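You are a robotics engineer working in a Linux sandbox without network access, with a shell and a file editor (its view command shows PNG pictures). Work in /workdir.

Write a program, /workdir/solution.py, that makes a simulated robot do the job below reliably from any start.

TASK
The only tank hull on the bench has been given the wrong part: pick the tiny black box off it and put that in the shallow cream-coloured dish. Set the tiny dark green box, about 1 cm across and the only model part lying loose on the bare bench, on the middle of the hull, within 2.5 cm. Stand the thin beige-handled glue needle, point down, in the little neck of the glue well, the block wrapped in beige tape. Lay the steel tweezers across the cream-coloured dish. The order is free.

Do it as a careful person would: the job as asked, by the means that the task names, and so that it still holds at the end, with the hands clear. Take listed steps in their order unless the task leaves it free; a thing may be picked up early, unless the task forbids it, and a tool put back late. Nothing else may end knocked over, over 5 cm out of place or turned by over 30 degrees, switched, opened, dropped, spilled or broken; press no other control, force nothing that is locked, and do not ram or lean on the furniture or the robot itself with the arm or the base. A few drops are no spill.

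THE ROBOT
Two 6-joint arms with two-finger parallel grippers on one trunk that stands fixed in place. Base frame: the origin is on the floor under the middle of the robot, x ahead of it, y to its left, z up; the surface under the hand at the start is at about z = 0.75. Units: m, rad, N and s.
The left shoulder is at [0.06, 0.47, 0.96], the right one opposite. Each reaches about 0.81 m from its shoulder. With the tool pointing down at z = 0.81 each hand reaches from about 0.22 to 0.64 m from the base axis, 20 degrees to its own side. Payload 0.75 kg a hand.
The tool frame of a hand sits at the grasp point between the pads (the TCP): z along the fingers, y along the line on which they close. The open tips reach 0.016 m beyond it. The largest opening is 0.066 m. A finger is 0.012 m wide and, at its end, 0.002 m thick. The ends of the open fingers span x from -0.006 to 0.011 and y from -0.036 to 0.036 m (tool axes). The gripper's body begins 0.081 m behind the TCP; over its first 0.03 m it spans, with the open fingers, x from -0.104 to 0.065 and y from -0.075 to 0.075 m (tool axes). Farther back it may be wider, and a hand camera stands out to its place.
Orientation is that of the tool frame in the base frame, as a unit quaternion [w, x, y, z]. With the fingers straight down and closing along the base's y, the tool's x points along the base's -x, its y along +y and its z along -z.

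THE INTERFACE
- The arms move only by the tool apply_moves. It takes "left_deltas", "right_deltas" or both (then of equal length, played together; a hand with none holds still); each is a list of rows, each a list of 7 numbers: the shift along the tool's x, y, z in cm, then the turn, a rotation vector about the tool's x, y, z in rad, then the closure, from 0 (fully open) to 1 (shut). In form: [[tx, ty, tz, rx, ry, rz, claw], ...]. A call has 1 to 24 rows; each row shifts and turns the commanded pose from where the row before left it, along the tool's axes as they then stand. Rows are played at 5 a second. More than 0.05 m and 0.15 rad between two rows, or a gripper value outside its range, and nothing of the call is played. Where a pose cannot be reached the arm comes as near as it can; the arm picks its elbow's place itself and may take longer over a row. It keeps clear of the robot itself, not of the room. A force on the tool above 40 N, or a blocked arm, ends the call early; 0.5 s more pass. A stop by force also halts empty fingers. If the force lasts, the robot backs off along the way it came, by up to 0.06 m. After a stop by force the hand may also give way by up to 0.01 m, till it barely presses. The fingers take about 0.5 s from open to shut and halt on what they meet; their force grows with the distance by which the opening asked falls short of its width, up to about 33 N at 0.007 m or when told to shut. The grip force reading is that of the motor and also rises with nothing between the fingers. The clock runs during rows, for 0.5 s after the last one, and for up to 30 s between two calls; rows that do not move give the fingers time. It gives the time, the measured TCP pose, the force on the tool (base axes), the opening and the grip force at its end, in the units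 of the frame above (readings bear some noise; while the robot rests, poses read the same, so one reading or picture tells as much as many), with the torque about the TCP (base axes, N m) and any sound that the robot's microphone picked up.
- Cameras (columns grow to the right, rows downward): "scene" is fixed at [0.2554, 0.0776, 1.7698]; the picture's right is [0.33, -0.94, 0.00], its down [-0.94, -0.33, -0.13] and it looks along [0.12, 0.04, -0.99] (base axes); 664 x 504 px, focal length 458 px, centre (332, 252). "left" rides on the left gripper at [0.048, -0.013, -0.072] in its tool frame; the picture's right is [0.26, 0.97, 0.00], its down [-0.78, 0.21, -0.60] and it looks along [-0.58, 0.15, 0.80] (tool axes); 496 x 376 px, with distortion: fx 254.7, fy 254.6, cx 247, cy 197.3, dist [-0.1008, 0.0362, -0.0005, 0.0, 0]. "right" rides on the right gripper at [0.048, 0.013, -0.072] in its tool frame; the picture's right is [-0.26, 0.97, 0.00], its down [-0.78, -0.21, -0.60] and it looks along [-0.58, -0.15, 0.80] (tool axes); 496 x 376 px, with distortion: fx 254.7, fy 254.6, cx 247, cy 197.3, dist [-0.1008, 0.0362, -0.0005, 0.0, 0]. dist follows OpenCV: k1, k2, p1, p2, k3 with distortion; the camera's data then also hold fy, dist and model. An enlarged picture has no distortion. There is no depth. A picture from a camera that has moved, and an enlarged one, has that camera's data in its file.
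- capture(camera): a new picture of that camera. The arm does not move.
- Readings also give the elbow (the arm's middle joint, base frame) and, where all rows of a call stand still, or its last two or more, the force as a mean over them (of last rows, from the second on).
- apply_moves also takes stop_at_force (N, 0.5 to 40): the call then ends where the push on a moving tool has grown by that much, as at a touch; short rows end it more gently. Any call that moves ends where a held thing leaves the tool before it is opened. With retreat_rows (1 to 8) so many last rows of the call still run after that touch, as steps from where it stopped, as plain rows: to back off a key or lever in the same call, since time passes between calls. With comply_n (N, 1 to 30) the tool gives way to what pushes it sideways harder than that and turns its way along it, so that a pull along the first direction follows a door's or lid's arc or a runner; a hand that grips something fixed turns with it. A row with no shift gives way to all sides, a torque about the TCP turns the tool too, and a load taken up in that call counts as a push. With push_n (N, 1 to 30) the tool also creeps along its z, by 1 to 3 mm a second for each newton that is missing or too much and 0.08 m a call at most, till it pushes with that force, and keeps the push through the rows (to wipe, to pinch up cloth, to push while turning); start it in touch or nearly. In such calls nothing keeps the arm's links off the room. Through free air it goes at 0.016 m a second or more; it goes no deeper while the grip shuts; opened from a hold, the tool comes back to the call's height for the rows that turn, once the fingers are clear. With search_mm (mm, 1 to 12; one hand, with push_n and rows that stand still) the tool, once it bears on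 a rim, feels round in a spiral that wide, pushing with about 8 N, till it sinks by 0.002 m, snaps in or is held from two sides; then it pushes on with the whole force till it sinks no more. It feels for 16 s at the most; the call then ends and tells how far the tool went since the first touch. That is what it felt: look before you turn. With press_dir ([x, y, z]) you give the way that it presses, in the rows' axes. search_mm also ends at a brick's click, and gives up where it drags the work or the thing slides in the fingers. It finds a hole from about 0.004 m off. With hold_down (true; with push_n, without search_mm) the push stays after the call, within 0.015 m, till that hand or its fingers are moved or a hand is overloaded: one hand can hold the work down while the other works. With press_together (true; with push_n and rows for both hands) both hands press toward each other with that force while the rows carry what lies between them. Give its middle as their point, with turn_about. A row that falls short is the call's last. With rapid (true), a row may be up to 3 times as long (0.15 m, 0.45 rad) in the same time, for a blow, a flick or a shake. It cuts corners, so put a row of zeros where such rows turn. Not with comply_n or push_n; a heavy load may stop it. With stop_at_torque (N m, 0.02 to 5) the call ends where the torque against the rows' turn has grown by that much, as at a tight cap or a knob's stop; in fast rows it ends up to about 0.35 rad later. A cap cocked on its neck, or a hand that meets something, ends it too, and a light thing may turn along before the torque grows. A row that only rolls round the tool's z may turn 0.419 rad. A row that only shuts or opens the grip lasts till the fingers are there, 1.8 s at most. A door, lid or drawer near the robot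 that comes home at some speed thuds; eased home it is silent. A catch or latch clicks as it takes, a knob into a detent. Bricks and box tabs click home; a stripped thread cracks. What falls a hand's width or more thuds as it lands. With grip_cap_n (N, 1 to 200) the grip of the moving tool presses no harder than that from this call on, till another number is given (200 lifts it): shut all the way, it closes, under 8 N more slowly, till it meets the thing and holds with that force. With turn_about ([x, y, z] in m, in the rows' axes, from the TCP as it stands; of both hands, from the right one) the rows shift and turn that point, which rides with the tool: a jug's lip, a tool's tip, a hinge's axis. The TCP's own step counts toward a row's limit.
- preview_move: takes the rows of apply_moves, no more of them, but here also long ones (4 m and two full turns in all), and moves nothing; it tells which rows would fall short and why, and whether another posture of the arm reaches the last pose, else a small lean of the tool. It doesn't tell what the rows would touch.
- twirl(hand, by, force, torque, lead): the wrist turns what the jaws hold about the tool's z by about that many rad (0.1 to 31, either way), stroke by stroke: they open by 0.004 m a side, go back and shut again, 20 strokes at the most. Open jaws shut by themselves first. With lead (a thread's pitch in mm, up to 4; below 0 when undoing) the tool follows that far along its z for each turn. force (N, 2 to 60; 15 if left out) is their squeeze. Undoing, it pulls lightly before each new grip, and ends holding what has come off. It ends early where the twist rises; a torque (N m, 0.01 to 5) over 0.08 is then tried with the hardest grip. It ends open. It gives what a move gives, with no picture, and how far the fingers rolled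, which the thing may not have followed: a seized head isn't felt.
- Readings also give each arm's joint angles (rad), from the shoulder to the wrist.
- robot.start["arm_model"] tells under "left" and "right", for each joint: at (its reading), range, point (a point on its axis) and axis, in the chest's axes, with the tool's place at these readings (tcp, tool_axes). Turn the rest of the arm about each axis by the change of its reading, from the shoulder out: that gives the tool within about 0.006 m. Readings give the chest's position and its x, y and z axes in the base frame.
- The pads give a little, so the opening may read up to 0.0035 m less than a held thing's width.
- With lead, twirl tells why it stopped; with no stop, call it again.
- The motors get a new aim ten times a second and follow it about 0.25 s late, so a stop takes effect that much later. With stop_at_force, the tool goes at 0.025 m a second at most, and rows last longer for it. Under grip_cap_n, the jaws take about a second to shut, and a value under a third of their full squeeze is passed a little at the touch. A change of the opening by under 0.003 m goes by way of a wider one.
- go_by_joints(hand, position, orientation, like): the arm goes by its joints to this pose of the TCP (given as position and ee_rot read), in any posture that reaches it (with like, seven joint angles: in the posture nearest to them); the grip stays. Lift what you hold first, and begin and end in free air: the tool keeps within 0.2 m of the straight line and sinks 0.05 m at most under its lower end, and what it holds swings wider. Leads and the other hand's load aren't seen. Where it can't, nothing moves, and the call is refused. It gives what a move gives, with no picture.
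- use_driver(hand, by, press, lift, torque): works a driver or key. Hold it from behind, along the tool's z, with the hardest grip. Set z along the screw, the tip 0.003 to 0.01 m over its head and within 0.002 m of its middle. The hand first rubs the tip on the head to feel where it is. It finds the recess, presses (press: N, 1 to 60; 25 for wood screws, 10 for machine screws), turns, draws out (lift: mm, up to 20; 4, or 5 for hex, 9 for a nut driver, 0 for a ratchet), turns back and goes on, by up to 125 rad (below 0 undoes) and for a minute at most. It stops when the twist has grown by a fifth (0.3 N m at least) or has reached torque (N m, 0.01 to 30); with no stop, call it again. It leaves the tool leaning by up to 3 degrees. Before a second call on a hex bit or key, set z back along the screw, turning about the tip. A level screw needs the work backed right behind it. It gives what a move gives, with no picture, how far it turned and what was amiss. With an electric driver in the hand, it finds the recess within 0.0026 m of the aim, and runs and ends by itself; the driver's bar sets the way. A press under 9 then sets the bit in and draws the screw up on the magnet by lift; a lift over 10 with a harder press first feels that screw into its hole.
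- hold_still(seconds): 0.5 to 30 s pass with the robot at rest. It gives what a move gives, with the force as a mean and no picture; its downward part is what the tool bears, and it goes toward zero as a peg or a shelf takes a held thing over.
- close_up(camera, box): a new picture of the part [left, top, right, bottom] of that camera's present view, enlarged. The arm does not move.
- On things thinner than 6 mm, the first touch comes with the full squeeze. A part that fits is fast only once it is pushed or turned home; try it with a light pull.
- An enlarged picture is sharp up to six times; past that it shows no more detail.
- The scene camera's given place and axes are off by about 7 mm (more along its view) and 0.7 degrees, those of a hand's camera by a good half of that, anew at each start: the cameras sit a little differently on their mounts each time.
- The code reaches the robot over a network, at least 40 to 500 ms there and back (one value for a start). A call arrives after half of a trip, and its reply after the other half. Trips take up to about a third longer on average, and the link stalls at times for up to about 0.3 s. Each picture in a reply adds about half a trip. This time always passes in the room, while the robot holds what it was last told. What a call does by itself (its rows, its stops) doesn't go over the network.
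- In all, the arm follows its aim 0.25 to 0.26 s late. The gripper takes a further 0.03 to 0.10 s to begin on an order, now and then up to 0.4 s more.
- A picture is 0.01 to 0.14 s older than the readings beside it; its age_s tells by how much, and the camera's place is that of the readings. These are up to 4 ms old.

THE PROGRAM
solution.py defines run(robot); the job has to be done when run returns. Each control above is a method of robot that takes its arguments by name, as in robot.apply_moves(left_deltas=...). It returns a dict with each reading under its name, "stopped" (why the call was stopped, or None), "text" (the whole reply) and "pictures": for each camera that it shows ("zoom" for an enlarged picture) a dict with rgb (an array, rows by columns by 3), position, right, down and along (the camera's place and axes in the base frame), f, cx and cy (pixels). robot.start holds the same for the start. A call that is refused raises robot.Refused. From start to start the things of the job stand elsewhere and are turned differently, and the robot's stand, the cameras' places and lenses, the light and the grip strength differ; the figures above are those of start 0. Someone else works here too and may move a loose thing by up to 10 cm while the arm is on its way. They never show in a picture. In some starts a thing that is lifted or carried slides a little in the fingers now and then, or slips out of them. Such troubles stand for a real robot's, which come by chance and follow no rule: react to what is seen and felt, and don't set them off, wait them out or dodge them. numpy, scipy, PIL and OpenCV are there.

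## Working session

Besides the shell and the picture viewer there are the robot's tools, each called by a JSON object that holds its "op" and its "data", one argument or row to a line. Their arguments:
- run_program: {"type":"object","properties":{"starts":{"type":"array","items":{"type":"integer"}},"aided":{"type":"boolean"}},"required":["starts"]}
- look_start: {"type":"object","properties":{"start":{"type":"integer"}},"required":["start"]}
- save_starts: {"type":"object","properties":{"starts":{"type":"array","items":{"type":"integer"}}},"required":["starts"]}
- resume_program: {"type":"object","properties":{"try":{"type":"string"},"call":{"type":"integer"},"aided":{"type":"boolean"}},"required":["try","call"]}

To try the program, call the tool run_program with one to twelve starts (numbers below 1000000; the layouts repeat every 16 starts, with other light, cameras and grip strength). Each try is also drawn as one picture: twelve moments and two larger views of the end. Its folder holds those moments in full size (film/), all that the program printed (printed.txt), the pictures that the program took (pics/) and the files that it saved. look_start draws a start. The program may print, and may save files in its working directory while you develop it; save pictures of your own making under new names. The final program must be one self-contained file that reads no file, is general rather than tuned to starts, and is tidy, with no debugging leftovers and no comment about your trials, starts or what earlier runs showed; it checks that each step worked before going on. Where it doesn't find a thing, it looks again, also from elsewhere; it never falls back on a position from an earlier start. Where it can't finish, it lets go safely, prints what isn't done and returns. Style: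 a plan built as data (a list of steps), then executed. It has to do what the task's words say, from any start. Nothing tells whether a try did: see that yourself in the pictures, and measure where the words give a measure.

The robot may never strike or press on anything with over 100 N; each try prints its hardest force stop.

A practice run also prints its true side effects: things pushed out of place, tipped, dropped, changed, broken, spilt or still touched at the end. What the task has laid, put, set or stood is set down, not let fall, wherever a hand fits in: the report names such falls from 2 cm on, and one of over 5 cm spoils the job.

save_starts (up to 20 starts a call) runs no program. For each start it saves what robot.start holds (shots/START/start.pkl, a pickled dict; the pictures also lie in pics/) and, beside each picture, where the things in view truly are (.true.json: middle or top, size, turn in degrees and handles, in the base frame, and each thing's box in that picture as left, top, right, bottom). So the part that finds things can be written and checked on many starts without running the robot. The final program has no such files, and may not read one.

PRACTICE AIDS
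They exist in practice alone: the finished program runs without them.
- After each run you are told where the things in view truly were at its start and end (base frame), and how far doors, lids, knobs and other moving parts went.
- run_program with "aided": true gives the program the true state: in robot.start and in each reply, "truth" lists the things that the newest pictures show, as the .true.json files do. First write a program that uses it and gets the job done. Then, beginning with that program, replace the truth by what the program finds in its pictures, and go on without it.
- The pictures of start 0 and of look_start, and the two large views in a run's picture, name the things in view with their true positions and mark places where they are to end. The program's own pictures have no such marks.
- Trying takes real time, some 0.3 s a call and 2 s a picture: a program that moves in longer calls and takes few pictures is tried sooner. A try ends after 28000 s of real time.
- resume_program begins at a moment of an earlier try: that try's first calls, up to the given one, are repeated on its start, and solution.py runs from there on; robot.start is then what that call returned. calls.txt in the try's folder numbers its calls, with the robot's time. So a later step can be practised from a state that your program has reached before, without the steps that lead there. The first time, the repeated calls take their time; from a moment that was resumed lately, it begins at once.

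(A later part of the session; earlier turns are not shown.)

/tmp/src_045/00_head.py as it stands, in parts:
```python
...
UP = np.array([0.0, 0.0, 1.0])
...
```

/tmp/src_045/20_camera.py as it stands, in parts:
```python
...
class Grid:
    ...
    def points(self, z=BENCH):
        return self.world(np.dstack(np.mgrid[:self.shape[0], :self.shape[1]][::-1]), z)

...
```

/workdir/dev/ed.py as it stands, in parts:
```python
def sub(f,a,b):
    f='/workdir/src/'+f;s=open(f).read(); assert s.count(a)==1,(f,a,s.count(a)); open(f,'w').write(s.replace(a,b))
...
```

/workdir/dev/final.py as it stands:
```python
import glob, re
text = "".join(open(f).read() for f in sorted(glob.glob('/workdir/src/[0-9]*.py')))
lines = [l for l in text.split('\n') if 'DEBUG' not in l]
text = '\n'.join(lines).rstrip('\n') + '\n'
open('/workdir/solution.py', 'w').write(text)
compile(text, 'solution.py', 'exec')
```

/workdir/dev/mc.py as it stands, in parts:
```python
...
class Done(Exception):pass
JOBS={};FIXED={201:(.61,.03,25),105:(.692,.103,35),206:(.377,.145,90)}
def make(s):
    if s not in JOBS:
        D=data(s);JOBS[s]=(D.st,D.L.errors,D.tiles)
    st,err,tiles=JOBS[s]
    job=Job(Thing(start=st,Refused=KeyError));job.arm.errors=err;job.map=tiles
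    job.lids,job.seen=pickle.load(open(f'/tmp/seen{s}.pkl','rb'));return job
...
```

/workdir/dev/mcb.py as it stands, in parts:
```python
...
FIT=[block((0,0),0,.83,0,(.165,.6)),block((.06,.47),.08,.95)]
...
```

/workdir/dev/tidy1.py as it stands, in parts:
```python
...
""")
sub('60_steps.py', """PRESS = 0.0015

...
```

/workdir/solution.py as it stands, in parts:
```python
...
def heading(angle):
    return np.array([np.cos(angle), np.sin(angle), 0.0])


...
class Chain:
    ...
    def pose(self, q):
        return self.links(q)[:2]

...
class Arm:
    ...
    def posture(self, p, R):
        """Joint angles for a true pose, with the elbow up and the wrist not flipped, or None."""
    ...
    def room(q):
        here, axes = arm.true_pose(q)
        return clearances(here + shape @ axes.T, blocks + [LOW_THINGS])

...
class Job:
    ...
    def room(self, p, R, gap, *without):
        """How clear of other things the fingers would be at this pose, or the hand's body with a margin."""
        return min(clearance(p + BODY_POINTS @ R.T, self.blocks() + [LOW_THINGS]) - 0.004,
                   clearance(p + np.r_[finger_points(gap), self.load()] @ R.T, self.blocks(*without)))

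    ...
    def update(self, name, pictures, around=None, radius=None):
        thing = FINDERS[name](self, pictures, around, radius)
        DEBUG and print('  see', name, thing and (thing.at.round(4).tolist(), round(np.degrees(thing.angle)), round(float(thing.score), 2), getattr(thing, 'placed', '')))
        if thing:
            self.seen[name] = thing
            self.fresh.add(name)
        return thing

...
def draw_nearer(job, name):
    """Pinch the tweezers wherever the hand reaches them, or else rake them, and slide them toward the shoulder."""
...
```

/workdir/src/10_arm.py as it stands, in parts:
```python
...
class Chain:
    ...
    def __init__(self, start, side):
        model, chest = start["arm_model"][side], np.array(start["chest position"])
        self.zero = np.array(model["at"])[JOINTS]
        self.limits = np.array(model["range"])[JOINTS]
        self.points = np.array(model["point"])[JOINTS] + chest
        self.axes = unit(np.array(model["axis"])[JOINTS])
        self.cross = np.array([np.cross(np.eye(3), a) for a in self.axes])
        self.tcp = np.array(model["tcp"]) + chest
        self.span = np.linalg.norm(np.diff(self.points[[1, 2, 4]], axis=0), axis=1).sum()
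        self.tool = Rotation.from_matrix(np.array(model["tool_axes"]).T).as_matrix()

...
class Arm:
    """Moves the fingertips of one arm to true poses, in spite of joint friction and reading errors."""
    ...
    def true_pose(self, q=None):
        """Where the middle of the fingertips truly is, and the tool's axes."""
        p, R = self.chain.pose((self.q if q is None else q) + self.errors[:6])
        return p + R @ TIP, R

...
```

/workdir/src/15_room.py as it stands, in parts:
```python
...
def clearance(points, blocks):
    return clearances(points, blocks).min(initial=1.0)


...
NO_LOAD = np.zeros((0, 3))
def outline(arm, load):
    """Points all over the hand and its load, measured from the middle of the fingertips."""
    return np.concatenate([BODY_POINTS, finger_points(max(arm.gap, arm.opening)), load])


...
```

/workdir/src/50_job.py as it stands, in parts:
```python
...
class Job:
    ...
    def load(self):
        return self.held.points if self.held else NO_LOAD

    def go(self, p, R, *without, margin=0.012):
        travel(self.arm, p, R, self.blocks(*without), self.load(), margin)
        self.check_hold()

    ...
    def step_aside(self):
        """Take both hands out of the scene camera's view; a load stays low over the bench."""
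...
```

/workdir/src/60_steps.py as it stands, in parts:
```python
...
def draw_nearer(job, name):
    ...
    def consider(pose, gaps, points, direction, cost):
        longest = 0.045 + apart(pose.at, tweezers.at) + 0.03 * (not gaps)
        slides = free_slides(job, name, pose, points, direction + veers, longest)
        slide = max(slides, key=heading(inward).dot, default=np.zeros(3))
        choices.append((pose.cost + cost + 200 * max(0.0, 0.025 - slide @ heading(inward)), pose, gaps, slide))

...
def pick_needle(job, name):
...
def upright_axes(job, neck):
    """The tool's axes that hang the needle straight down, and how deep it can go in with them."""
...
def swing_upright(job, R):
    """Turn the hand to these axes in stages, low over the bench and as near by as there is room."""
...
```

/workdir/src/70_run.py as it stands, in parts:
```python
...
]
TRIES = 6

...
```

{"op": "run_program", "data": {
  "starts": [4,0,3,5,7,8,9,13],
  "aided": true
}}

```text
start 4: the program ran to its end; ended at 825 s after 477 calls; force stops 0; side effects: none; picture: runs/052_start4/film.png
truly, at the start (base frame, m): glue needle middle [0.32, 0.136, 0.752], turned 0.0 degrees; taped glue well middle [0.327, 0.0, 0.769], turned -90.0 degrees; stowage box middle [0.43, 0.17, 0.765], turned -90.0 degrees; dish flaps top [0.553, 0.357, 0.751], turned -124.0 degrees; stowage box middle [0.316, 0.278, 0.751], turned -37.0 degrees; glue-stained reject hull middle [0.43, 0.17, 0.759], turned 0.0 degrees; steel tweezers middle [0.656, 0.238, 0.754], turned -97.0 degrees; taped flap dish middle [0.553, 0.357, 0.756], turned -124.0 degrees; lid middle [0.474, -0.002, 0.868], turned 70.0 degrees; lid middle [0.5, 0.05, 0.878], turned -134.0 degrees; black dipping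 cap middle [0.274, 0.023, 0.754], turned -90.0 degrees; hook dish middle [0.261, -0.063, 0.757], turned -90.0 degrees; glue bottle middle [0.474, -0.002, 0.811], turned 70.0 degrees; glue remover bottle middle [0.5, 0.05, 0.816], turned -134.0 degrees; wheel dish middle [0.407, -0.079, 0.757], turned -90.0 degrees; spare wheel middle [0.423, -0.055, 0.753], turned -90.0 degrees
truly, at the end (base frame, m): glue needle middle [0.324, 0.001, 0.788], turned 36.0 degrees; taped glue well middle [0.327, 0.0, 0.769], turned -90.0 degrees; stowage box middle [0.531, 0.35, 0.753], turned 165.0 degrees; dish flaps top [0.554, 0.355, 0.751], turned -124.0 degrees; stowage box middle [0.434, 0.168, 0.765], turned 89.0 degrees; glue-stained reject hull middle [0.434, 0.168, 0.759], turned 0.0 degrees; steel tweezers middle [0.555, 0.35, 0.767], turned -16.0 degrees; taped flap dish middle [0.554, 0.355, 0.756], turned -124.0 degrees; counting scale middle [0.31, -0.68, 0.759], turned -87.0 degrees; reject bin middle [0.555, -0.47, 0.813], turned -90.0 degrees; counting scale tare button middle [0.227, -0.739, 0.769], slid to -0.0 (shut 0.0, open 0.002); hatch dish middle [0.286, -0.221, 0.757], turned -90.0 degrees; masking tape middle [0.605, -0.32, 0.762], turned -90.0 degrees
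truly, parts that move: dial turns from 0 (shut) to 355 (open) degrees: 0 at the start, 0 to 0 on the way, 0 at the end; tweezer arm turns from 0 (shut) to 6 (open) degrees: -0 at the start, -0 to 6.1 on the way, -0 at the end; drying fan speed dial turns from 0 (shut) to 120 (open) degrees: 0 at the start, 0 to 0 on the way, 0 at the end; drying fan vanes turns from 0 (shut) to 180 (open) degrees: 0 at the start, 0 to 0 on the way, 0 at the end; counting scale tare button slides from 0 (shut) to 2 (open) mm: -0 at the start, -0 to -0 on the way, -0 at the end
Trouble: (test) pause with the black box
Trouble: (test) green box laid at [0.34  0.236] -25
Trouble: the fingers do not hold the tweezers
Trouble: (test) tweezers laid at [0.607 0.277] 17
Trouble: (test) pause with the tweezers
Trouble: (test) needle laid at [0.302 0.166] -58
Trouble: (test) needle laid at [0.338 0.183] -16

start 0: the program ran to its end; ended at 882 s after 535 calls; force stops 0; side effects: none; picture: runs/052_start0/film.png
truly, at the start (base frame, m): glue needle middle [0.32, 0.136, 0.752], turned 0.0 degrees; taped glue well middle [0.327, 0.0, 0.769], turned -90.0 degrees; stowage box middle [0.43, 0.17, 0.765], turned -90.0 degrees; dish flaps top [0.495, 0.288, 0.751], turned 132.0 degrees; stowage box middle [0.388, 0.277, 0.751], turned -45.0 degrees; glue-stained reject hull middle [0.43, 0.17, 0.759], turned 0.0 degrees; steel tweezers middle [0.668, 0.197, 0.754], turned 152.0 degrees; taped flap dish middle [0.495, 0.288, 0.756], turned 132.0 degrees; lid middle [0.474, -0.002, 0.868], turned 70.0 degrees; lid middle [0.5, 0.05, 0.878], turned -134.0 degrees; glue bottle middle [0.474, -0.002, 0.811], turned 70.0 degrees; glue remover bottle middle [0.5, 0.05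, 0.816], turned -134.0 degrees; hatch cover middle [0.383, -0.066, 0.752], turned -90.0 degrees; hatch cover middle [0.395, -0.06, 0.752], turned -50.0 degrees; black dipping cap middle [0.274, 0.023, 0.754], turned -90.0 degrees; hatch cover middle [0.404, -0.069, 0.755], turned -20.0 degrees
truly, at the end (base frame, m): glue needle middle [0.329, 0.008, 0.789], turned 5.0 degrees; taped glue well middle [0.327, 0.0, 0.769], turned -90.0 degrees; dish flaps top [0.495, 0.288, 0.751], turned 132.0 degrees; glue-stained reject hull middle [0.425, 0.169, 0.759], turned 0.0 degrees; steel tweezers middle [0.496, 0.283, 0.767], turned -15.0 degrees; taped flap dish middle [0.495, 0.288, 0.756], turned 132.0 degrees; counting scale middle [0.31, -0.68, 0.759], turned -87.0 degrees; reject bin middle [0.555, -0.47, 0.813], turned -90.0 degrees; counting scale tare button middle [0.227, -0.739, 0.769], slid to -0.0 (shut 0.0, open 0.002); hatch dish middle [0.286, -0.221, 0.757], turned -90.0 degrees; masking tape middle [0.605, -0.32, 0.762], turned -90.0 degrees; dial middle [0.59, 0.71, 0.798], turned to 0.0 degrees (shut 0.0, open 355.0)
truly, parts that move: dial turns from 0 (shut) to 355 (open) degrees: 0 at the start, 0 to 0 on the way, 0 at the end; tweezer arm turns from 0 (shut) to 6 (open) degrees: -0 at the start, -0 to 6.1 on the way, -0 at the end; drying fan vanes turns from 0 (shut) to 180 (open) degrees: 0 at the start, 0 to 0 on the way, 0 at the end; drying fan speed dial turns from 0 (shut) to 120 (open) degrees: 0 at the start, 0 to 0 on the way, 0 at the end; counting scale tare button slides from 0 (shut) to 2 (open) mm: -0 at the start, -0 to -0 on the way, -0 at the end
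Trouble: (test) pause with the black box
Trouble: (test) green box laid at [0.314 0.262] -63
Trouble: (test) pause with the green box
Trouble: the fingers do not hold the tweezers
Trouble: (test) tweezers laid at [0.601 0.304] -84
Trouble: (test) pause with the tweezers
Trouble: (test) needle laid at [0.297 0.183] -106
Trouble: (test) needle laid at [0.264 0.077] -100

start 3: the program ran to its end; ended at 849 s after 473 calls; force stops 0; side effects: none; picture: runs/052_start3/film.png
truly, at the start (base frame, m): glue needle middle [0.32, 0.136, 0.752], turned 0.0 degrees; taped glue well middle [0.327, 0.0, 0.769], turned -90.0 degrees; stowage box middle [0.43, 0.17, 0.765], turned -90.0 degrees; dish flaps top [0.412, 0.349, 0.751], turned -116.0 degrees; glue-stained reject hull middle [0.43, 0.17, 0.759], turned 0.0 degrees; steel tweezers middle [0.636, 0.139, 0.754], turned 144.0 degrees; taped flap dish middle [0.412, 0.349, 0.756], turned -116.0 degrees; lid middle [0.474, -0.002, 0.868], turned 70.0 degrees; lid middle [0.5, 0.05, 0.878], turned -134.0 degrees; glue bottle middle [0.474, -0.002, 0.811], turned 70.0 degrees; glue remover bottle middle [0.5, 0.05, 0.816], turned -134.0 degrees; black dipping cap middle [0.274, 0.023, 0.754], turned -90.0 degrees; hatch cover middle [0.395, -0.06, 0.752], turned -50.0 degrees; hatch cover middle [0.383, -0.066, 0.752], turned -90.0 degrees; hatch cover middle [0.404, -0.069, 0.755], turned -20.0 degrees; hatch cover middle [0.387, -0.082, 0.755], turned 110.0 degrees
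truly, at the end (base frame, m): glue needle middle [0.33, 0.006, 0.788], turned -13.0 degrees; taped glue well middle [0.327, 0.0, 0.769], turned -90.0 degrees; dish flaps top [0.412, 0.351, 0.751], turned -116.0 degrees; stowage box middle [0.428, 0.17, 0.765], turned 92.0 degrees; glue-stained reject hull middle [0.428, 0.169, 0.759], turned 0.0 degrees; steel tweezers middle [0.415, 0.346, 0.767], turned -15.0 degrees; taped flap dish middle [0.412, 0.351, 0.756], turned -116.0 degrees; counting scale middle [0.31, -0.68, 0.759], turned -87.0 degrees; counting scale tare button middle [0.227, -0.739, 0.769], slid to -0.0 (shut 0.0, open 0.002); reject bin middle [0.555, -0.47, 0.813], turned -90.0 degrees; hatch dish middle [0.286, -0.221, 0.757], turned -90.0 degrees; masking tape middle [0.605, -0.32, 0.762], turned -90.0 degrees
truly, parts that move: tweezer arm turns from 0 (shut) to 6 (open) degrees: -0 at the start, -0 to 6.1 on the way, -0 at the end; dial turns from 0 (shut) to 355 (open) degrees: 0 at the start, 0 to 0 on the way, 0 at the end; counting scale tare button slides from 0 (shut) to 2 (open) mm: -0 at the start, -0 to -0 on the way, -0 at the end
Trouble: (test) green box laid at [0.304 0.282] 65
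Trouble: (test) tweezers laid at [0.539 0.181] -81
Trouble: (test) pause with the tweezers
Trouble: (test) needle laid at [0.354 0.184] -77
Trouble: (test) needle laid at [0.277 0.171] -107
Trouble: (test) pause with the needle
Trouble: it found no way there; nothing moved
Trouble: it found no way there; nothing moved

start 5: the program ran to its end; ended at 774 s after 443 calls; force stops 0; side effects: none; picture: runs/052_start5/film.png
truly, at the start (base frame, m): glue needle middle [0.32, 0.136, 0.752], turned 0.0 degrees; taped glue well middle [0.327, 0.0, 0.769], turned -90.0 degrees; stowage box middle [0.43, 0.17, 0.765], turned -90.0 degrees; dish flaps top [0.557, 0.276, 0.751], turned 151.0 degrees; stowage box middle [0.288, 0.228, 0.751], turned 104.0 degrees; glue-stained reject hull middle [0.43, 0.17, 0.759], turned 0.0 degrees; steel tweezers middle [0.443, 0.113, 0.754], turned 175.0 degrees; taped flap dish middle [0.557, 0.276, 0.756], turned 151.0 degrees; lid middle [0.474, -0.002, 0.868], turned 70.0 degrees; black dipping cap middle [0.274, 0.023, 0.754], turned -90.0 degrees; lid middle [0.5, 0.05, 0.878], turned -134.0 degrees; hook dish middle [0.261, -0.063, 0.757], turned -90.0 degrees; hatch cover middle [0.383, -0.066, 0.752], turned -90.0 degrees; glue bottle middle [0.474, -0.002, 0.811], turned 70.0 degrees; hatch cover middle [0.395, -0.06, 0.752], turned -50.0 degrees; hatch cover middle [0.387, -0.082, 0.755], turned 110.0 degrees
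truly, at the end (base frame, m): glue needle middle [0.326, 0.01, 0.789], turned 20.0 degrees; taped glue well middle [0.327, 0.0, 0.769], turned -90.0 degrees; dish flaps top [0.557, 0.274, 0.751], turned 152.0 degrees; stowage box middle [0.435, 0.169, 0.765], turned -90.0 degrees; glue-stained reject hull middle [0.432, 0.17, 0.759], turned 0.0 degrees; steel tweezers middle [0.557, 0.279, 0.767], turned 165.0 degrees; taped flap dish middle [0.557, 0.274, 0.756], turned 152.0 degrees; counting scale middle [0.31, -0.68, 0.759], turned -87.0 degrees; reject bin middle [0.555, -0.47, 0.813], turned -90.0 degrees; counting scale tare button middle [0.227, -0.739, 0.769], slid to -0.0 (shut 0.0, open 0.002); hatch dish middle [0.286, -0.221, 0.757], turned -90.0 degrees; masking tape middle [0.605, -0.32, 0.762], turned -90.0 degrees
truly, parts that move: tweezer arm turns from 0 (shut) to 6 (open) degrees: -0 at the start, -0 to 6.1 on the way, -0 at the end; dial turns from 0 (shut) to 355 (open) degrees: 0 at the start, 0 to 0 on the way, 0 at the end; drying fan vanes turns from 0 (shut) to 180 (open) degrees: 0 at the start, 0 to 0 on the way, 0 at the end; counting scale tare button slides from 0 (shut) to 2 (open) mm: -0 at the start, -0 to -0 on the way, -0 at the end
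Trouble: (test) green box laid at [0.258 0.183] -74
Trouble: (test) pause with the green box
Trouble: (test) tweezers laid at [0.526 0.179] 133
Trouble: (test) needle laid at [0.274 0.087] -62
Trouble: (test) needle laid at [0.344 0.168] -95

start 7: the program ran to its end; ended at 856 s after 484 calls; force stops 0; side effects: none; picture: runs/052_start7/film.png
truly, at the start (base frame, m): glue needle middle [0.32, 0.136, 0.752], turned 0.0 degrees; taped glue well middle [0.327, 0.0, 0.769], turned -90.0 degrees; stowage box middle [0.43, 0.17, 0.765], turned -90.0 degrees; dish flaps top [0.623, 0.279, 0.751], turned -75.0 degrees; glue-stained reject hull middle [0.43, 0.17, 0.759], turned 0.0 degrees; steel tweezers middle [0.647, 0.142, 0.754], turned 149.0 degrees; taped flap dish middle [0.623, 0.279, 0.756], turned -75.0 degrees; lid middle [0.474, -0.002, 0.868], turned 70.0 degrees; lid middle [0.5, 0.05, 0.878], turned -134.0 degrees; glue bottle middle [0.474, -0.002, 0.811], turned 70.0 degrees; hatch cover middle [0.383, -0.066, 0.752], turned -90.0 degrees; hatch cover middle [0.395, -0.06, 0.752], turned -50.0 degrees; hatch cover middle [0.387, -0.082, 0.755], turned 110.0 degrees; hatch cover middle [0.404, -0.069, 0.755], turned -20.0 degrees; spare wheel middle [0.387, -0.081, 0.753], turned -90.0 degrees; wheel dish middle [0.407, -0.079, 0.757], turned -90.0 degrees
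truly, at the end (base frame, m): glue needle middle [0.327, 0.009, 0.789], turned -23.0 degrees; taped glue well middle [0.327, 0.0, 0.769], turned -90.0 degrees; dish flaps top [0.625, 0.278, 0.751], turned -75.0 degrees; stowage box middle [0.432, 0.167, 0.765], turned -89.0 degrees; glue-stained reject hull middle [0.435, 0.167, 0.759], turned 0.0 degrees; steel tweezers middle [0.623, 0.278, 0.767], turned -151.0 degrees; taped flap dish middle [0.625, 0.278, 0.756], turned -75.0 degrees; counting scale middle [0.31, -0.68, 0.759], turned -87.0 degrees; reject bin middle [0.555, -0.47, 0.813], turned -90.0 degrees; counting scale tare button middle [0.227, -0.739, 0.769], slid to -0.0 (shut 0.0, open 0.002); hatch dish middle [0.286, -0.22, 0.757], turned -90.0 degrees; masking tape middle [0.605, -0.32, 0.762], turned -90.0 degrees
truly, parts that move: dial turns from 0 (shut) to 355 (open) degrees: 0 at the start, 0 to 0 on the way, 0 at the end; tweezer arm turns from 0 (shut) to 6 (open) degrees: -0 at the start, -0 to 6.1 on the way, -0 at the end; drying fan vanes turns from 0 (shut) to 180 (open) degrees: 0 at the start, 0 to 0 on the way, 0 at the end; counting scale tare button slides from 0 (shut) to 2 (open) mm: -0 at the start, -0 to -0 on the way, -0 at the end
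Trouble: (test) pause with the black box
Trouble: (test) green box laid at [0.298 0.31 ] -62
Trouble: (test) pause with the green box
Trouble: (test) tweezers laid at [0.612 0.196] -37
Trouble: the fingers do not hold the tweezers
Trouble: (test) needle laid at [0.319 0.175] -62
Trouble: (test) needle laid at [0.298 0.196] -53
Trouble: (test) pause with the needle

start 8: the program ran to its end; ended at 1015 s after 591 calls; force stops 0; side effects: none; picture: runs/052_start8/film.png
truly, at the start (base frame, m): glue needle middle [0.32, 0.136, 0.752], turned 0.0 degrees; taped glue well middle [0.327, 0.0, 0.769], turned -90.0 degrees; stowage box middle [0.43, 0.17, 0.765], turned -90.0 degrees; dish flaps top [0.634, 0.259, 0.751], turned 117.0 degrees; glue-stained reject hull middle [0.43, 0.17, 0.759], turned 0.0 degrees; steel tweezers middle [0.646, 0.118, 0.754], turned -125.0 degrees; taped flap dish middle [0.634, 0.259, 0.756], turned 117.0 degrees; lid middle [0.474, -0.002, 0.868], turned 70.0 degrees; lid middle [0.5, 0.05, 0.878], turned -134.0 degrees; glue bottle middle [0.474, -0.002, 0.811], turned 70.0 degrees; hatch cover middle [0.383, -0.066, 0.752], turned -90.0 degrees; hatch cover middle [0.387, -0.082, 0.755], turned 110.0 degrees; hatch cover middle [0.395, -0.06, 0.752], turned -50.0 degrees; hatch cover middle [0.404, -0.069, 0.755], turned -20.0 degrees; hatch cover middle [0.396, -0.092, 0.755], turned -80.0 degrees; wheel dish middle [0.407, -0.079, 0.757], turned -90.0 degrees
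truly, at the end (base frame, m): glue needle middle [0.326, 0.0, 0.788], turned 22.0 degrees; taped glue well middle [0.327, 0.0, 0.769], turned -90.0 degrees; stowage box middle [0.634, 0.284, 0.753], turned 166.0 degrees; dish flaps top [0.635, 0.261, 0.751], turned 117.0 degrees; glue-stained reject hull middle [0.434, 0.17, 0.759], turned 0.0 degrees; steel tweezers middle [0.638, 0.265, 0.767], turned 119.0 degrees; taped flap dish middle [0.635, 0.261, 0.756], turned 117.0 degrees; counting scale middle [0.31, -0.68, 0.759], turned -87.0 degrees; reject bin middle [0.555, -0.47, 0.813], turned -90.0 degrees; counting scale tare button middle [0.227, -0.739, 0.769], slid to -0.0 (shut 0.0, open 0.002); hatch dish middle [0.286, -0.221, 0.757], turned -90.0 degrees; masking tape middle [0.605, -0.32, 0.762], turned -90.0 degrees; dial middle [0.59, 0.71, 0.798], turned to 0.0 degrees (shut 0.0, open 355.0); plate dish middle [0.33, -0.134, 0.757], turned -90.0 degrees
truly, parts that move: dial turns from 0 (shut) to 355 (open) degrees: 0 at the start, 0 to 0 on the way, 0 at the end; tweezer arm turns from 0 (shut) to 6 (open) degrees: -0 at the start, -0 to 6.1 on the way, -0 at the end; drying fan vanes turns from 0 (shut) to 180 (open) degrees: 0 at the start, 0 to 0 on the way, 0 at the end; counting scale tare button slides from 0 (shut) to 2 (open) mm: -0 at the start, -0 to -0 on the way, -0 at the end
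Trouble: (test) pause with the black box
Trouble: (test) green box laid at [0.286 0.182] 4
Trouble: (test) pause with the green box
Trouble: the tweezers lay awkwardly; now for a new grip
Trouble: (test) tweezers laid at [0.563 0.19 ] 143
Trouble: (test) pause with the tweezers
Trouble: (test) needle laid at [0.269 0.106] -64
Trouble: (test) needle laid at [0.317 0.171] -76
Trouble: (test) pause with the needle

start 9: the program ran to its end; ended at 818 s after 499 calls; force stops 0; side effects: none; picture: runs/052_start9/film.png
truly, at the start (base frame, m): glue needle middle [0.32, 0.136, 0.752], turned 0.0 degrees; taped glue well middle [0.356, 0.043, 0.769], turned 4.0 degrees; stowage box middle [0.43, 0.17, 0.765], turned -90.0 degrees; dish flaps top [0.475, 0.369, 0.751], turned -158.0 degrees; glue-stained reject hull middle [0.43, 0.17, 0.759], turned 0.0 degrees; steel tweezers middle [0.641, 0.094, 0.754], turned 14.0 degrees; taped flap dish middle [0.475, 0.369, 0.756], turned -158.0 degrees; lid middle [0.474, -0.002, 0.868], turned 70.0 degrees; lid middle [0.5, 0.05, 0.878], turned -134.0 degrees; glue bottle middle [0.474, -0.002, 0.811], turned 70.0 degrees; glue remover bottle middle [0.5, 0.05, 0.816], turned -134.0 degrees; hatch cover middle [0.383, -0.066, 0.752], turned -90.0 degrees; hatch cover middle [0.395, -0.06, 0.752], turned -50.0 degrees; hatch cover middle [0.404, -0.069, 0.755], turned -20.0 degrees; hatch cover middle [0.387, -0.082, 0.755], turned 110.0 degrees; spare wheel middle [0.423, -0.055, 0.753], turned -90.0 degrees
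truly, at the end (base frame, m): glue needle middle [0.347, 0.045, 0.789], turned 20.0 degrees; taped glue well middle [0.356, 0.043, 0.769], turned 4.0 degrees; dish flaps top [0.475, 0.366, 0.751], turned -159.0 degrees; stowage box middle [0.434, 0.168, 0.765], turned -91.0 degrees; glue-stained reject hull middle [0.43, 0.169, 0.759], turned 0.0 degrees; steel tweezers middle [0.472, 0.359, 0.766], turned 15.0 degrees; taped flap dish middle [0.475, 0.366, 0.756], turned -159.0 degrees; counting scale middle [0.31, -0.68, 0.759], turned -87.0 degrees; reject bin middle [0.555, -0.47, 0.813], turned -90.0 degrees; counting scale tare button middle [0.227, -0.739, 0.769], slid to -0.0 (shut 0.0, open 0.002); hatch dish middle [0.286, -0.221, 0.757], turned -90.0 degrees; dial middle [0.59, 0.71, 0.798], turned to 0.0 degrees (shut 0.0, open 355.0); masking tape middle [0.605, -0.32, 0.762], turned -90.0 degrees; curing timer middle [0.59, 0.71, 0.767], turned -80.0 degrees
truly, parts that move: dial turns from 0 (shut) to 355 (open) degrees: 0 at the start, 0 to 0 on the way, 0 at the end; tweezer arm turns from 0 (shut) to 6 (open) degrees: -0 at the start, -0 to 6.1 on the way, -0 at the end; drying fan vanes turns from 0 (shut) to 180 (open) degrees: 0 at the start, 0 to 0 on the way, 0 at the end; counting scale tare button slides from 0 (shut) to 2 (open) mm: -0 at the start, -0 to -0 on the way, -0 at the end
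Trouble: (test) pause with the black box
Trouble: (test) green box laid at [0.349 0.294] 12
Trouble: (test) tweezers laid at [0.554 0.137] 126
Trouble: (test) pause with the tweezers
Trouble: (test) needle laid at [0.27  0.155] -106
Trouble: (test) needle laid at [0.313 0.206] -114
Trouble: (test) pause with the needle

start 13: the program ran to its end; ended at 1384 s after 716 calls; force stops 0; side effects: none; picture: runs/052_start13/film.png
truly, at the start (base frame, m): glue needle middle [0.32, 0.136, 0.752], turned 0.0 degrees; taped glue well middle [0.327, 0.0, 0.769], turned -90.0 degrees; stowage box middle [0.43, 0.17, 0.765], turned -90.0 degrees; dish flaps top [0.475, 0.38, 0.751], turned 21.0 degrees; stowage box middle [0.408, 0.292, 0.751], turned 131.0 degrees; glue-stained reject hull middle [0.43, 0.17, 0.759], turned 0.0 degrees; steel tweezers middle [0.631, 0.09, 0.754], turned -39.0 degrees; taped flap dish middle [0.475, 0.38, 0.756], turned 21.0 degrees; lid middle [0.474, -0.002, 0.868], turned 70.0 degrees; lid middle [0.5, 0.05, 0.878], turned -134.0 degrees; glue bottle middle [0.474, -0.002, 0.811], turned 70.0 degrees; mud flap middle [0.458, 0.384, 0.754], turned 119.0 degrees; mud flap middle [0.454, 0.373, 0.754], turned -59.0 degrees; hatch cover middle [0.383, -0.066, 0.752], turned -90.0 degrees; glue remover bottle middle [0.5, 0.05, 0.816], turned -134.0 degrees; hatch cover middle [0.387, -0.082, 0.755], turned 110.0 degrees
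truly, at the end (base frame, m): glue needle middle [0.322, 0.007, 0.788], turned 67.0 degrees; taped glue well middle [0.327, 0.0, 0.769], turned -90.0 degrees; dish flaps top [0.476, 0.382, 0.751], turned 21.0 degrees; stowage box middle [0.433, 0.168, 0.765], turned -90.0 degrees; glue-stained reject hull middle [0.433, 0.169, 0.759], turned 0.0 degrees; steel tweezers middle [0.474, 0.387, 0.764], turned -60.0 degrees; taped flap dish middle [0.476, 0.382, 0.756], turned 21.0 degrees; counting scale middle [0.31, -0.68, 0.759], turned -87.0 degrees; reject bin middle [0.555, -0.47, 0.813], turned -90.0 degrees; counting scale tare button middle [0.227, -0.739, 0.769], slid to -0.0 (shut 0.0, open 0.002); hatch dish middle [0.286, -0.22, 0.757], turned -90.0 degrees; masking tape middle [0.605, -0.32, 0.762], turned -90.0 degrees
truly, parts that move: dial turns from 0 (shut) to 355 (open) degrees: 0 at the start, 0 to 0 on the way, 0 at the end; tweezer arm turns from 0 (shut) to 6 (open) degrees: -0 at the start, -0 to 2.5 on the way, -0 at the end; drying fan vanes turns from 0 (shut) to 180 (open) degrees: 0 at the start, 0 to 0 on the way, 0 at the end; counting scale tare button slides from 0 (shut) to 2 (open) mm: -0 at the start, -0 to -0 on the way, -0 at the end
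Trouble: (test) pause with the black box
Trouble: (test) green box laid at [0.4   0.348] -30
Trouble: (test) pause with the green box
Trouble: there is no room for the hand at [0.696 0.052 0.75 ]
Trouble: the tweezers lay awkwardly; now for a new grip
Trouble: the tweezers lay awkwardly; now for a new grip
Trouble: the tweezers lay awkwardly; now for a new grip
Trouble: the tweezers lay awkwardly; now for a new grip
Trouble: (test) tweezers laid at [0.684 0.189] -25
Trouble: (test) needle laid at [0.259 0.096] -95
Trouble: (test) needle laid at [0.326 0.216] -113
```

```bash
cd /workdir && grep -E "^==|see tweezers|slide|Trouble|  gap" runs/052_start13/full.txt | sed -n '/== tweezers 1/,/== needle 1/p' | cut -c1-110 | awk '/  gap/{last=$0;next} {if(last!="")print last; last=""; print}'; echo; grep -v '^  see\|skim\|  gap' runs/052_start3/full.txt | sed -n '/pause with the needle/,$p' | cut -c1-120 | head -40
cat > /tmp/crop.py <<'E'
import sys,glob,json,numpy as np,cv2
tiles=[]
for r in sys.argv[1:]:
    best=None
    for f in sorted(glob.glob(f'/workdir/runs/{r}/pics/*_zoom.json'))[-9:]:
        d=json.load(open(f));im=cv2.imread(f[:-4]+'png');v=np.array([.43,.17,.765])-d['position']
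        z=v@d['along'];u,w=d['cx']+d['f']*(v@d['right'])/z,d['cy']+d['f']*(v@d['down'])/z
        m=min(u,w,im.shape[1]-u,im.shape[0]-w)
        if best is None or m>best[0]:best=(m,im,u,w,d['f']/z)
    m,im,u,w,s=best;h=int(.075*s);t=cv2.getRectSubPix(im,(2*h,2*h),(u,w));t=cv2.resize((255*(t/255)**.55).astype(np.uint8),(360,360),interpolation=cv2.INTER_CUBIC);cv2.putText(t,r,(5,20),0,.6,(0,0,255),2);tiles.append(t)
cv2.imwrite('/workdir/v/hulls.png',np.hstack(tiles))
E
python3 /tmp/crop.py 052_start0 052_start8 051_start2 052_start9
```

```text
== tweezers 1 449.4
  see tweezers ([0.6958, 0.0521, 0.753], 337, 0.96, False)
Trouble: there is no room for the hand at [0.696 0.052 0.75 ]
  see tweezers ([0.6989, 0.0486, 0.753], 340, 0.97, False)
== tweezers 2 489.8
  slide [0. 0. 0.]
  gap 0.0016 14.5 [ 2.2 -0.7  3.8] [ 1.2 -0.4 -0. ]
Trouble: the tweezers lay awkwardly; now for a new grip
  see tweezers ([0.7004, 0.0476, 0.753], 340, 0.97, False)
== tweezers 3 588.5
  slide [0. 0. 0.]
  gap 0.0016 14.8 [ 3.1 -0.8  4.5] [ 0.1  0.4 -0.7]
Trouble: the tweezers lay awkwardly; now for a new grip
  see tweezers ([0.7042, 0.0462, 0.753], 340, 0.97, False)
== tweezers 4 702.4
  slide [-0.009  0.049  0.   ]
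  gap 0.0021 2.4 [0.3 1.8 4.7] [-0.2 -0.2 -0.3]
Trouble: the tweezers lay awkwardly; now for a new grip
  see tweezers ([0.6932, 0.0987, 0.753], 340, 0.96, False)
== tweezers 5 792.2
  slide [-0.078  0.046  0.   ]
  gap 0.0015 14.3 [-0.2  1.1  3.5] [ 0.7 -0.1 -0. ]
Trouble: the tweezers lay awkwardly; now for a new grip
  see tweezers ([0.6162, 0.1344, 0.753], 156, 0.95, False)
== tweezers 6 920.2
  see tweezers ([0.6138, 0.1347, 0.753], 155, 0.93, False)
  gap 0.0081 20.3
Trouble: (test) tweezers laid at [0.684 0.189] -25
  see tweezers ([0.6831, 0.1894, 0.753], 155, 0.95, False)
== tweezers 7 1006.6
  see tweezers ([0.6836, 0.1891, 0.753], 155, 0.94, False)
  gap 0.0082 21.9
  see tweezers ([0.4716, 0.3919, 0.766], 124, 0.85, np.True_)
== needle 1 1090.0

Trouble: (test) pause with the needle
-- call 399
  axes [  0. -22.   0.] [1, 0, 74] 0.39
== needle 4 718.0
  axes [-45.  68.   0.] [30, 0, 14] 0.01
  axes [-45.  68.   0.] [30, 0, 19] 0.01
  axes [-45.  68.   0.] [30, 0, 24] 0.01
  axes [-45.  68.   0.] [30, 0, 14] 0.01
  axes [-45.  68.   0.] [30, 0, 19] 0.01
  axes [-45.  68.   0.] [30, 0, 24] 0.01
Trouble: it found no way there; nothing moved
-- call 412
  axes [  0. -22.   0.] [1, 0, 74] 0.39
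== needle 5 746.0
  axes [-45.  68.   0.] [30, 0, 14] 0.01
  axes [-45.  68.   0.] [30, 0, 19] 0.01
  axes [-45.  68.   0.] [30, 0, 24] 0.01
  axes [-45.  68.   0.] [30, 0, 14] 0.01
  axes [-45.  68.   0.] [30, 0, 19] 0.01
  axes [-45.  68.   0.] [30, 0, 24] 0.01
Trouble: it found no way there; nothing moved
-- call 425
  axes [  0. -22.   0.] [1, 0, 74] 0.39
== needle 6 774.1
  axes [-45.  68.   0.] [30, 0, 14] 0.01
  axes [-45.  68.   0.] [30, 0, 19] 0.01
  axes [-45.  68.   0.] [30, 0, 24] 0.01
  axes [-45.  68.   0.] [30, 0, 14] 0.01
  axes [-45.  68.   0.] [30, 0, 19] 0.01
  axes [-45.  68.   0.] [30, 0, 24] 0.01
  side 50 [1.2 0.5 0. ] 0.79 0.91
  side 115 [1.6 0.3 0. ] 0.89 1.0
  needle [ 0.7 -0.3  2.3] [0.011 0.008 1.   ] 0.0
  side 115 [1.4 0.3 0. ] 0.88 0.95
  side 50 [1.4 0.  0. ] 0.82 0.91
  needle [-0.6 -1.1  0.5] [-0.009  0.006 -1.   ] 0.1
  tip [-0.2 -0.3 -9.3]
  side 50 [1.2 0.3 0. ] 0.82 1.0
  side 115 [ 1.6 -0.1  0. ] 0.87 0.94
  needle [ 6.5  1.4 -0.2] [0.255 0.087 0.963] 0.0
```

View /workdir/v/hulls.png

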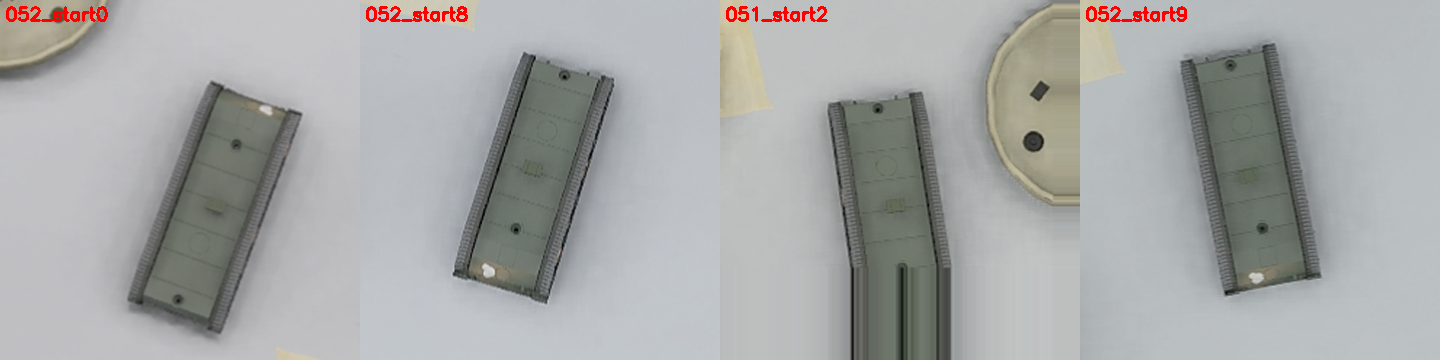

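```bash
cd /workdir/dev && export OMP_NUM_THREADS=1 && python3 final.py && sed -i 's/FIXED={201/FIXED={13:(.699,.0486,340),29:(.704,.046,340),201/' mc.py && timeout 250 python3 mc.py tweezers "[13,29]" all; cat > t_.py <<'E'
from mcb import *
job=make(3);job.arm.worst=job.helper.worst=(1,'',0);job.update=lambda n,*a,**k:job.seen[n]
job.step_aside();pick_needle(job,'needle');job.step_aside()
f=Arm.follow
def show(self,path,**o):
    print('--')
    for q in path:
        p,R=self.true_pose(q);print(q.round(2),p.round(3),round(clearance(p+outline(self,NO_LOAD)@R.T,FIT),3),round(np.linalg.norm(p-.216*R[:,2]-self.chain.points[1]),3))
    return f(self,path,**o)
Arm.follow=show
R=upright_axes(job,job.seen['well'].at)[1];swing_upright(job,R);job.go(job.seen['well'].at+.016*UP-R@job.held.points[-1],R,margin=.01)
E
python3 t_.py; sed -n 408,426p ../runs/052_start3/calls.txt
```

```text
ok   13 L13 [0.699, 0.049] 340 reach 0.765 325/40/-10(3.9,s-51) slid[-40.  81.] 325/35/0(1.1,s0) 15s
ok   29 L13 [0.704, 0.046] 340 reach 0.771 340/40/-15(7.2,s-52) slid[-9. 49.] 520/-30/5(1.2,s-52) slid[-77.  46.] 340/30/-5(0.7,s0) 29s
tweezers {(True, True): 2}
--
[-0.23  0.51  1.8  -0.03  1.19 -0.24] [0.4  0.56 0.79] 0.209 0.42
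[-0.26  0.47  1.85  0.04  1.13 -0.35] [0.4  0.55 0.79] 0.201 0.409
[-0.28  0.43  1.9   0.1   1.07 -0.46] [0.4  0.55 0.79] 0.194 0.397
[-0.31  0.39  1.95  0.16  1.01 -0.56] [0.4  0.55 0.8 ] 0.187 0.386
[-0.33  0.35  2.01  0.22  0.95 -0.67] [0.4  0.55 0.8 ] 0.18 0.374
[-0.36  0.31  2.06  0.29  0.89 -0.77] [0.4  0.55 0.8 ] 0.174 0.361
[-0.39  0.27  2.11  0.35  0.82 -0.88] [0.4  0.56 0.81] 0.167 0.349
[-0.41  0.22  2.16  0.41  0.76 -0.99] [0.4  0.56 0.81] 0.161 0.336
[-0.41  0.22  2.16  0.41  0.76 -0.99] [0.4  0.56 0.81] 0.161 0.336
--
[-0.41  0.19  2.15  0.39  0.81 -0.96] [0.4  0.56 0.83] 0.167 0.339
[-0.41  0.15  2.13  0.37  0.86 -0.93] [0.4  0.56 0.84] 0.174 0.343
[-0.41  0.12  2.11  0.36  0.9  -0.91] [0.4  0.56 0.86] 0.182 0.348
[-0.44  0.14  2.13  0.42  0.93 -1.03] [0.39 0.56 0.85] 0.173 0.345
[-0.48  0.16  2.14  0.49  0.96 -1.15] [0.39 0.55 0.85] 0.164 0.342
[-0.51  0.18  2.15  0.56  0.99 -1.27] [0.38 0.55 0.84] 0.156 0.339
[-0.54  0.2   2.17  0.63  1.02 -1.4 ] [0.38 0.54 0.84] 0.148 0.336
[-0.57  0.22  2.18  0.7   1.04 -1.52] [0.38 0.54 0.84] 0.142 0.333
[-0.6   0.24  2.19  0.77  1.07 -1.64] [0.38 0.54 0.84] 0.136 0.33
[-0.63  0.26  2.2   0.84  1.1  -1.77] [0.38 0.53 0.84] 0.132 0.327
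[-0.66  0.28  2.22  0.91  1.13 -1.89] [0.38 0.53 0.84] 0.129 0.324
[-0.69  0.3   2.23  0.98  1.15 -2.01] [0.38 0.53 0.84] 0.124 0.321
[-0.73  0.32  2.24  1.05  1.18 -2.14] [0.39 0.54 0.85] 0.12 0.317
[-0.76  0.34  2.25  1.12  1.21 -2.26] [0.39 0.54 0.85] 0.118 0.315
[-0.79  0.35  2.27  1.19  1.24 -2.38] [0.39 0.54 0.85] 0.115 0.312
[-0.82  0.37  2.28  1.26  1.27 -2.51] [0.4  0.55 0.86] 0.109 0.309
[-0.85  0.39  2.29  1.32  1.29 -2.63] [0.4  0.56 0.86] 0.104 0.306
[-0.85  0.43  2.29  1.34  1.28 -2.67] [0.4  0.56 0.85] 0.099 0.307
[-0.85  0.47  2.28  1.35  1.28 -2.7 ] [0.4  0.56 0.84] 0.095 0.308
[-0.85  0.47  2.28  1.35  1.28 -2.7 ] [0.4  0.56 0.84] 0.095 0.308
--
[-0.85  0.41  2.29  1.33  1.29 -2.64] [0.4  0.56 0.86] 0.101 0.306
[-0.85  0.35  2.29  1.31  1.3  -2.58] [0.4  0.56 0.87] 0.111 0.305
[-0.85  0.29  2.29  1.29  1.32 -2.52] [0.4  0.56 0.89] 0.123 0.305
[-0.85  0.23  2.29  1.28  1.34 -2.46] [0.4  0.56 0.91] 0.136 0.307
[-0.85  0.17  2.28  1.26  1.36 -2.39] [0.4  0.56 0.93] 0.147 0.309
[-0.77  0.18  2.27  1.24  1.29 -2.32] [0.41 0.54 0.92] 0.151 0.311
[-0.7   0.18  2.26  1.22  1.21 -2.25] [0.42 0.53 0.91] 0.157 0.312
[-0.62  0.19  2.25  1.2   1.14 -2.18] [0.42 0.51 0.89] 0.163 0.314
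[-0.54  0.19  2.25  1.18  1.07 -2.1 ] [0.43 0.49 0.88] 0.167 0.316
[-0.46  0.2   2.24  1.16  1.   -2.03] [0.44 0.48 0.87] 0.173 0.317
[-0.38  0.2   2.23  1.15  0.93 -1.96] [0.44 0.46 0.86] 0.179 0.319
[-0.31  0.21  2.23  1.13  0.86 -1.89] [0.45 0.45 0.86] 0.185 0.32
[-0.23  0.21  2.22  1.11  0.79 -1.82] [0.45 0.43 0.85] 0.192 0.322
[-0.15  0.21  2.21  1.09  0.72 -1.75] [0.46 0.41 0.85] 0.193 0.323
[-0.07  0.22  2.21  1.07  0.65 -1.67] [0.46 0.39 0.84] 0.193 0.325
[ 0.01  0.22  2.2   1.05  0.58 -1.6 ] [0.47 0.38 0.84] 0.194 0.327
[ 0.08  0.23  2.19  1.03  0.51 -1.53] [0.47 0.35 0.84] 0.194 0.328
[ 0.16  0.23  2.18  1.01  0.43 -1.46] [0.47 0.33 0.84] 0.194 0.33
[ 0.24  0.24  2.18  0.99  0.36 -1.39] [0.47 0.31 0.84] 0.195 0.332
[ 0.32  0.24  2.17  0.98  0.29 -1.31] [0.47 0.29 0.84] 0.197 0.333
[ 0.4   0.24  2.16  0.96  0.22 -1.24] [0.47 0.27 0.84] 0.197 0.335
[ 0.47  0.25  2.16  0.94  0.15 -1.17] [0.47 0.24 0.84] 0.192 0.337
[ 0.55  0.25  2.15  0.92  0.08 -1.1 ] [0.46 0.22 0.85] 0.186 0.338
[ 0.63  0.26  2.14  0.9   0.01 -1.03] [0.46 0.19 0.86] 0.178 0.34
[ 0.71  0.26  2.13  0.88 -0.06 -0.96] [0.45 0.16 0.86] 0.169 0.342
[ 0.79  0.27  2.13  0.86 -0.13 -0.88] [0.44 0.14 0.87] 0.16 0.344
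[ 0.86  0.27  2.12  0.84 -0.2  -0.81] [0.42 0.11 0.88] 0.149 0.346
[ 0.94  0.27  2.11  0.83 -0.28 -0.74] [0.41 0.08 0.89] 0.137 0.348
[ 1.02  0.28  2.11  0.81 -0.35 -0.67] [0.39 0.06 0.91] 0.124 0.35
[ 1.1   0.28  2.1   0.79 -0.42 -0.6 ] [0.36 0.03 0.92] 0.111 0.352
[ 1.18  0.29  2.09  0.77 -0.49 -0.52] [0.34 0.01 0.93] 0.102 0.354
[ 1.18  0.33  2.1   0.71 -0.53 -0.45] [0.34 0.01 0.91] 0.087 0.352
[ 1.18  0.38  2.11  0.66 -0.57 -0.39] [0.34 0.01 0.9 ] 0.073 0.35
[ 1.18  0.43  2.11  0.61 -0.61 -0.34] [0.34 0.01 0.88] 0.062 0.35
[ 1.18  0.48  2.11  0.58 -0.65 -0.29] [0.34 0.01 0.86] 0.054 0.351
[ 1.18  0.48  2.11  0.58 -0.65 -0.29] [0.34 0.01 0.86] 0.054 0.351
408 729.0 s apply_moves
409 733.8 s apply_moves
410 739.2 s apply_moves
411 740.6 s apply_moves
412 746.0 s apply_moves
413 746.2 s capture
414 746.4 s close_up
415 746.6 s close_up
416 746.9 s close_up
417 747.1 s close_up
418 747.3 s close_up
419 747.6 s close_up
420 757.5 s apply_moves
421 762.2 s apply_moves
422 767.5 s apply_moves
423 768.9 s apply_moves
424 774.1 s apply_moves
425 774.2 s capture
426 774.5 s close_up
```

```bash
cd /workdir && sed -n '/== tweezers 2/,/slide/p' runs/052_start13/full.txt | cut -c1-100; ls runs/052_start13/*.pkl | tr '\n' ' '; grep -n -B9 '== tweezers 2' runs/052_start13/full.txt | grep call
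cd dev; export OMP_NUM_THREADS=1; cat > t_.py <<'E'
from mc import *
import solution as S
arms,rest=pickle.load(open(sys.argv[1],'rb'))
job=make(13);job.__dict__.update({k:v for k,v in rest.items() if k in('seen','lids')});job.arm.errors=arms[0]['errors']
t=job.seen['tweezers'];t.at[:2]=.6989,.0486;t.angle=np.radians(340)
fs=S.free_slides
def spy(job,name,pose,points,directions,longest):
    r=fs(job,name,pose,points,directions,longest)
    s=.01*heading(directions[3])
    print(np.degrees(pose.way[1:4]).round(),round(pose.cost,2),len(r),job.arm.posture(pose.at,pose.R).round(2),job.arm.posture(pose.at+s,pose.R) is not None,round(job.room(pose.at,pose.R,.012,name),4),round(job.room(pose.at+s,pose.R,.012,name),4));return r
S.free_slides=spy;S.drag=lambda *a:print(a[2].way,a[3],a[4])
draw_nearer(job,'tweezers')
E
python3 t_.py $(ls ../runs/052_start13/state_*.pkl | sort -t_ -k3 -n | sed -n 7p)
```

```text
== tweezers 2 489.8
  axes [357.  40. -24.] [3, 0, -5] 10.73
  axes [340.  40.  -5.] [24, 0, -2] 4.12
  axes [342.  36. -24.] [3, 0, 0] 8.72
  axes [342.  36. -24.] [3, 0, 0] 8.69
  slide [0. 0. 0.]
runs/052_start13/state_119.pkl runs/052_start13/state_161.pkl runs/052_start13/state_198.pkl runs/052_start13/state_221.pkl runs/052_start13/state_240.pkl runs/052_start13/state_257.pkl runs/052_start13/state_303.pkl runs/052_start13/state_363.pkl runs/052_start13/state_401.pkl runs/052_start13/state_457.pkl runs/052_start13/state_49.pkl runs/052_start13/state_501.pkl runs/052_start13/state_545.pkl runs/052_start13/state_591.pkl runs/052_start13/state_639.pkl runs/052_start13/state_702.pkl runs/052_start13/state_93.pkl 123--- call 257
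[357.  40. -24.] 10.73 14 [ 0.62  1.18  0.78 -0.19  0.39  0.89] True -0.005 -0.005
[325.  40. -10.] 3.96 25 [ 0.55  1.17  0.75  0.37  0.54 -0.22] True -0.0 -0.0023
[342.  36. -24.] 8.72 47 [0.56 1.18 0.76 0.4  0.51 0.12] True 0.0002 0.0002
[342.  36. -24.] 8.69 50 [0.55 1.17 0.77 0.42 0.51 0.1 ] True 0.0002 0.0002
Way(cost=np.float64(1.3962634015954636), facing=np.float64(5.672320068981572), pitch=np.float64(0.6981317007977318), roll=np.float64(-0.17453292519943295), gap=np.float64(0.03203847577293368), ahead=0.0) (0.036, 0.024, 0.015, 0.008, 0.0006) [-0.04  0.08  0.  ]
```

```bash
cd /workdir/dev && rm t_.py && python3 - <<'E'
from ed import *
sub('60_steps.py',"cost + 200 * max(0.0, 0.025","cost + 400 * max(0.0, 0.025")
sub('70_run.py',"TRIES = 6","TRIES = 8")
E
cd ..; dev/res.sh 052_start13 257
```

```text
(no output)
```

{"op": "resume_program", "data": {
  "try": "052_start13",
  "call": 260
}}

```text
start 13: the program ran to its end; ended at 899 s after 214 calls; force stops 0; side effects: none; picture: runs/053_start13/film.png
truly, at the start (base frame, m): glue needle middle [0.32, 0.136, 0.752], turned 0.0 degrees; taped glue well middle [0.327, 0.0, 0.769], turned -90.0 degrees; stowage box middle [0.43, 0.17, 0.765], turned -90.0 degrees; dish flaps top [0.475, 0.38, 0.751], turned 21.0 degrees; stowage box middle [0.408, 0.292, 0.751], turned 131.0 degrees; glue-stained reject hull middle [0.43, 0.17, 0.759], turned 0.0 degrees; steel tweezers middle [0.631, 0.09, 0.754], turned -39.0 degrees; taped flap dish middle [0.475, 0.38, 0.756], turned 21.0 degrees; lid middle [0.474, -0.002, 0.868], turned 70.0 degrees; lid middle [0.5, 0.05, 0.878], turned -134.0 degrees; glue bottle middle [0.474, -0.002, 0.811], turned 70.0 degrees; mud flap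 middle [0.458, 0.384, 0.754], turned 119.0 degrees; mud flap middle [0.454, 0.373, 0.754], turned -59.0 degrees; hatch cover middle [0.383, -0.066, 0.752], turned -90.0 degrees; glue remover bottle middle [0.5, 0.05, 0.816], turned -134.0 degrees; hatch cover middle [0.387, -0.082, 0.755], turned 110.0 degrees
truly, at the end (base frame, m): glue needle middle [0.322, 0.004, 0.788], turned 21.0 degrees; taped glue well middle [0.327, 0.0, 0.769], turned -90.0 degrees; dish flaps top [0.477, 0.382, 0.751], turned 21.0 degrees; stowage box middle [0.433, 0.168, 0.765], turned -90.0 degrees; glue-stained reject hull middle [0.433, 0.169, 0.759], turned 0.0 degrees; steel tweezers middle [0.474, 0.386, 0.764], turned -60.0 degrees; taped flap dish middle [0.477, 0.382, 0.756], turned 21.0 degrees; counting scale middle [0.31, -0.68, 0.759], turned -87.0 degrees; reject bin middle [0.555, -0.47, 0.813], turned -90.0 degrees; counting scale tare button middle [0.227, -0.739, 0.769], slid to -0.0 (shut 0.0, open 0.002); hatch dish middle [0.286, -0.22, 0.757], turned -90.0 degrees; masking tape middle [0.605, -0.32, 0.762], turned -90.0 degrees
truly, parts that move: dial turns from 0 (shut) to 355 (open) degrees: 0 at the start, 0 to 0 on the way, 0 at the end; tweezer arm turns from 0 (shut) to 6 (open) degrees: -0 at the start, -0 to 2.6 on the way, -0 at the end; counting scale tare button slides from 0 (shut) to 2 (open) mm: -0 at the start, -0 to -0 on the way, -0 at the end
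Trouble: the tweezers lay awkwardly; now for a new grip
Trouble: the left arm was stopped: stopped in row 19 (left hand): the held thing left the tool; the commanded pose is now the measured one
Trouble? no; placed [True, True, np.True_, np.True_]
```

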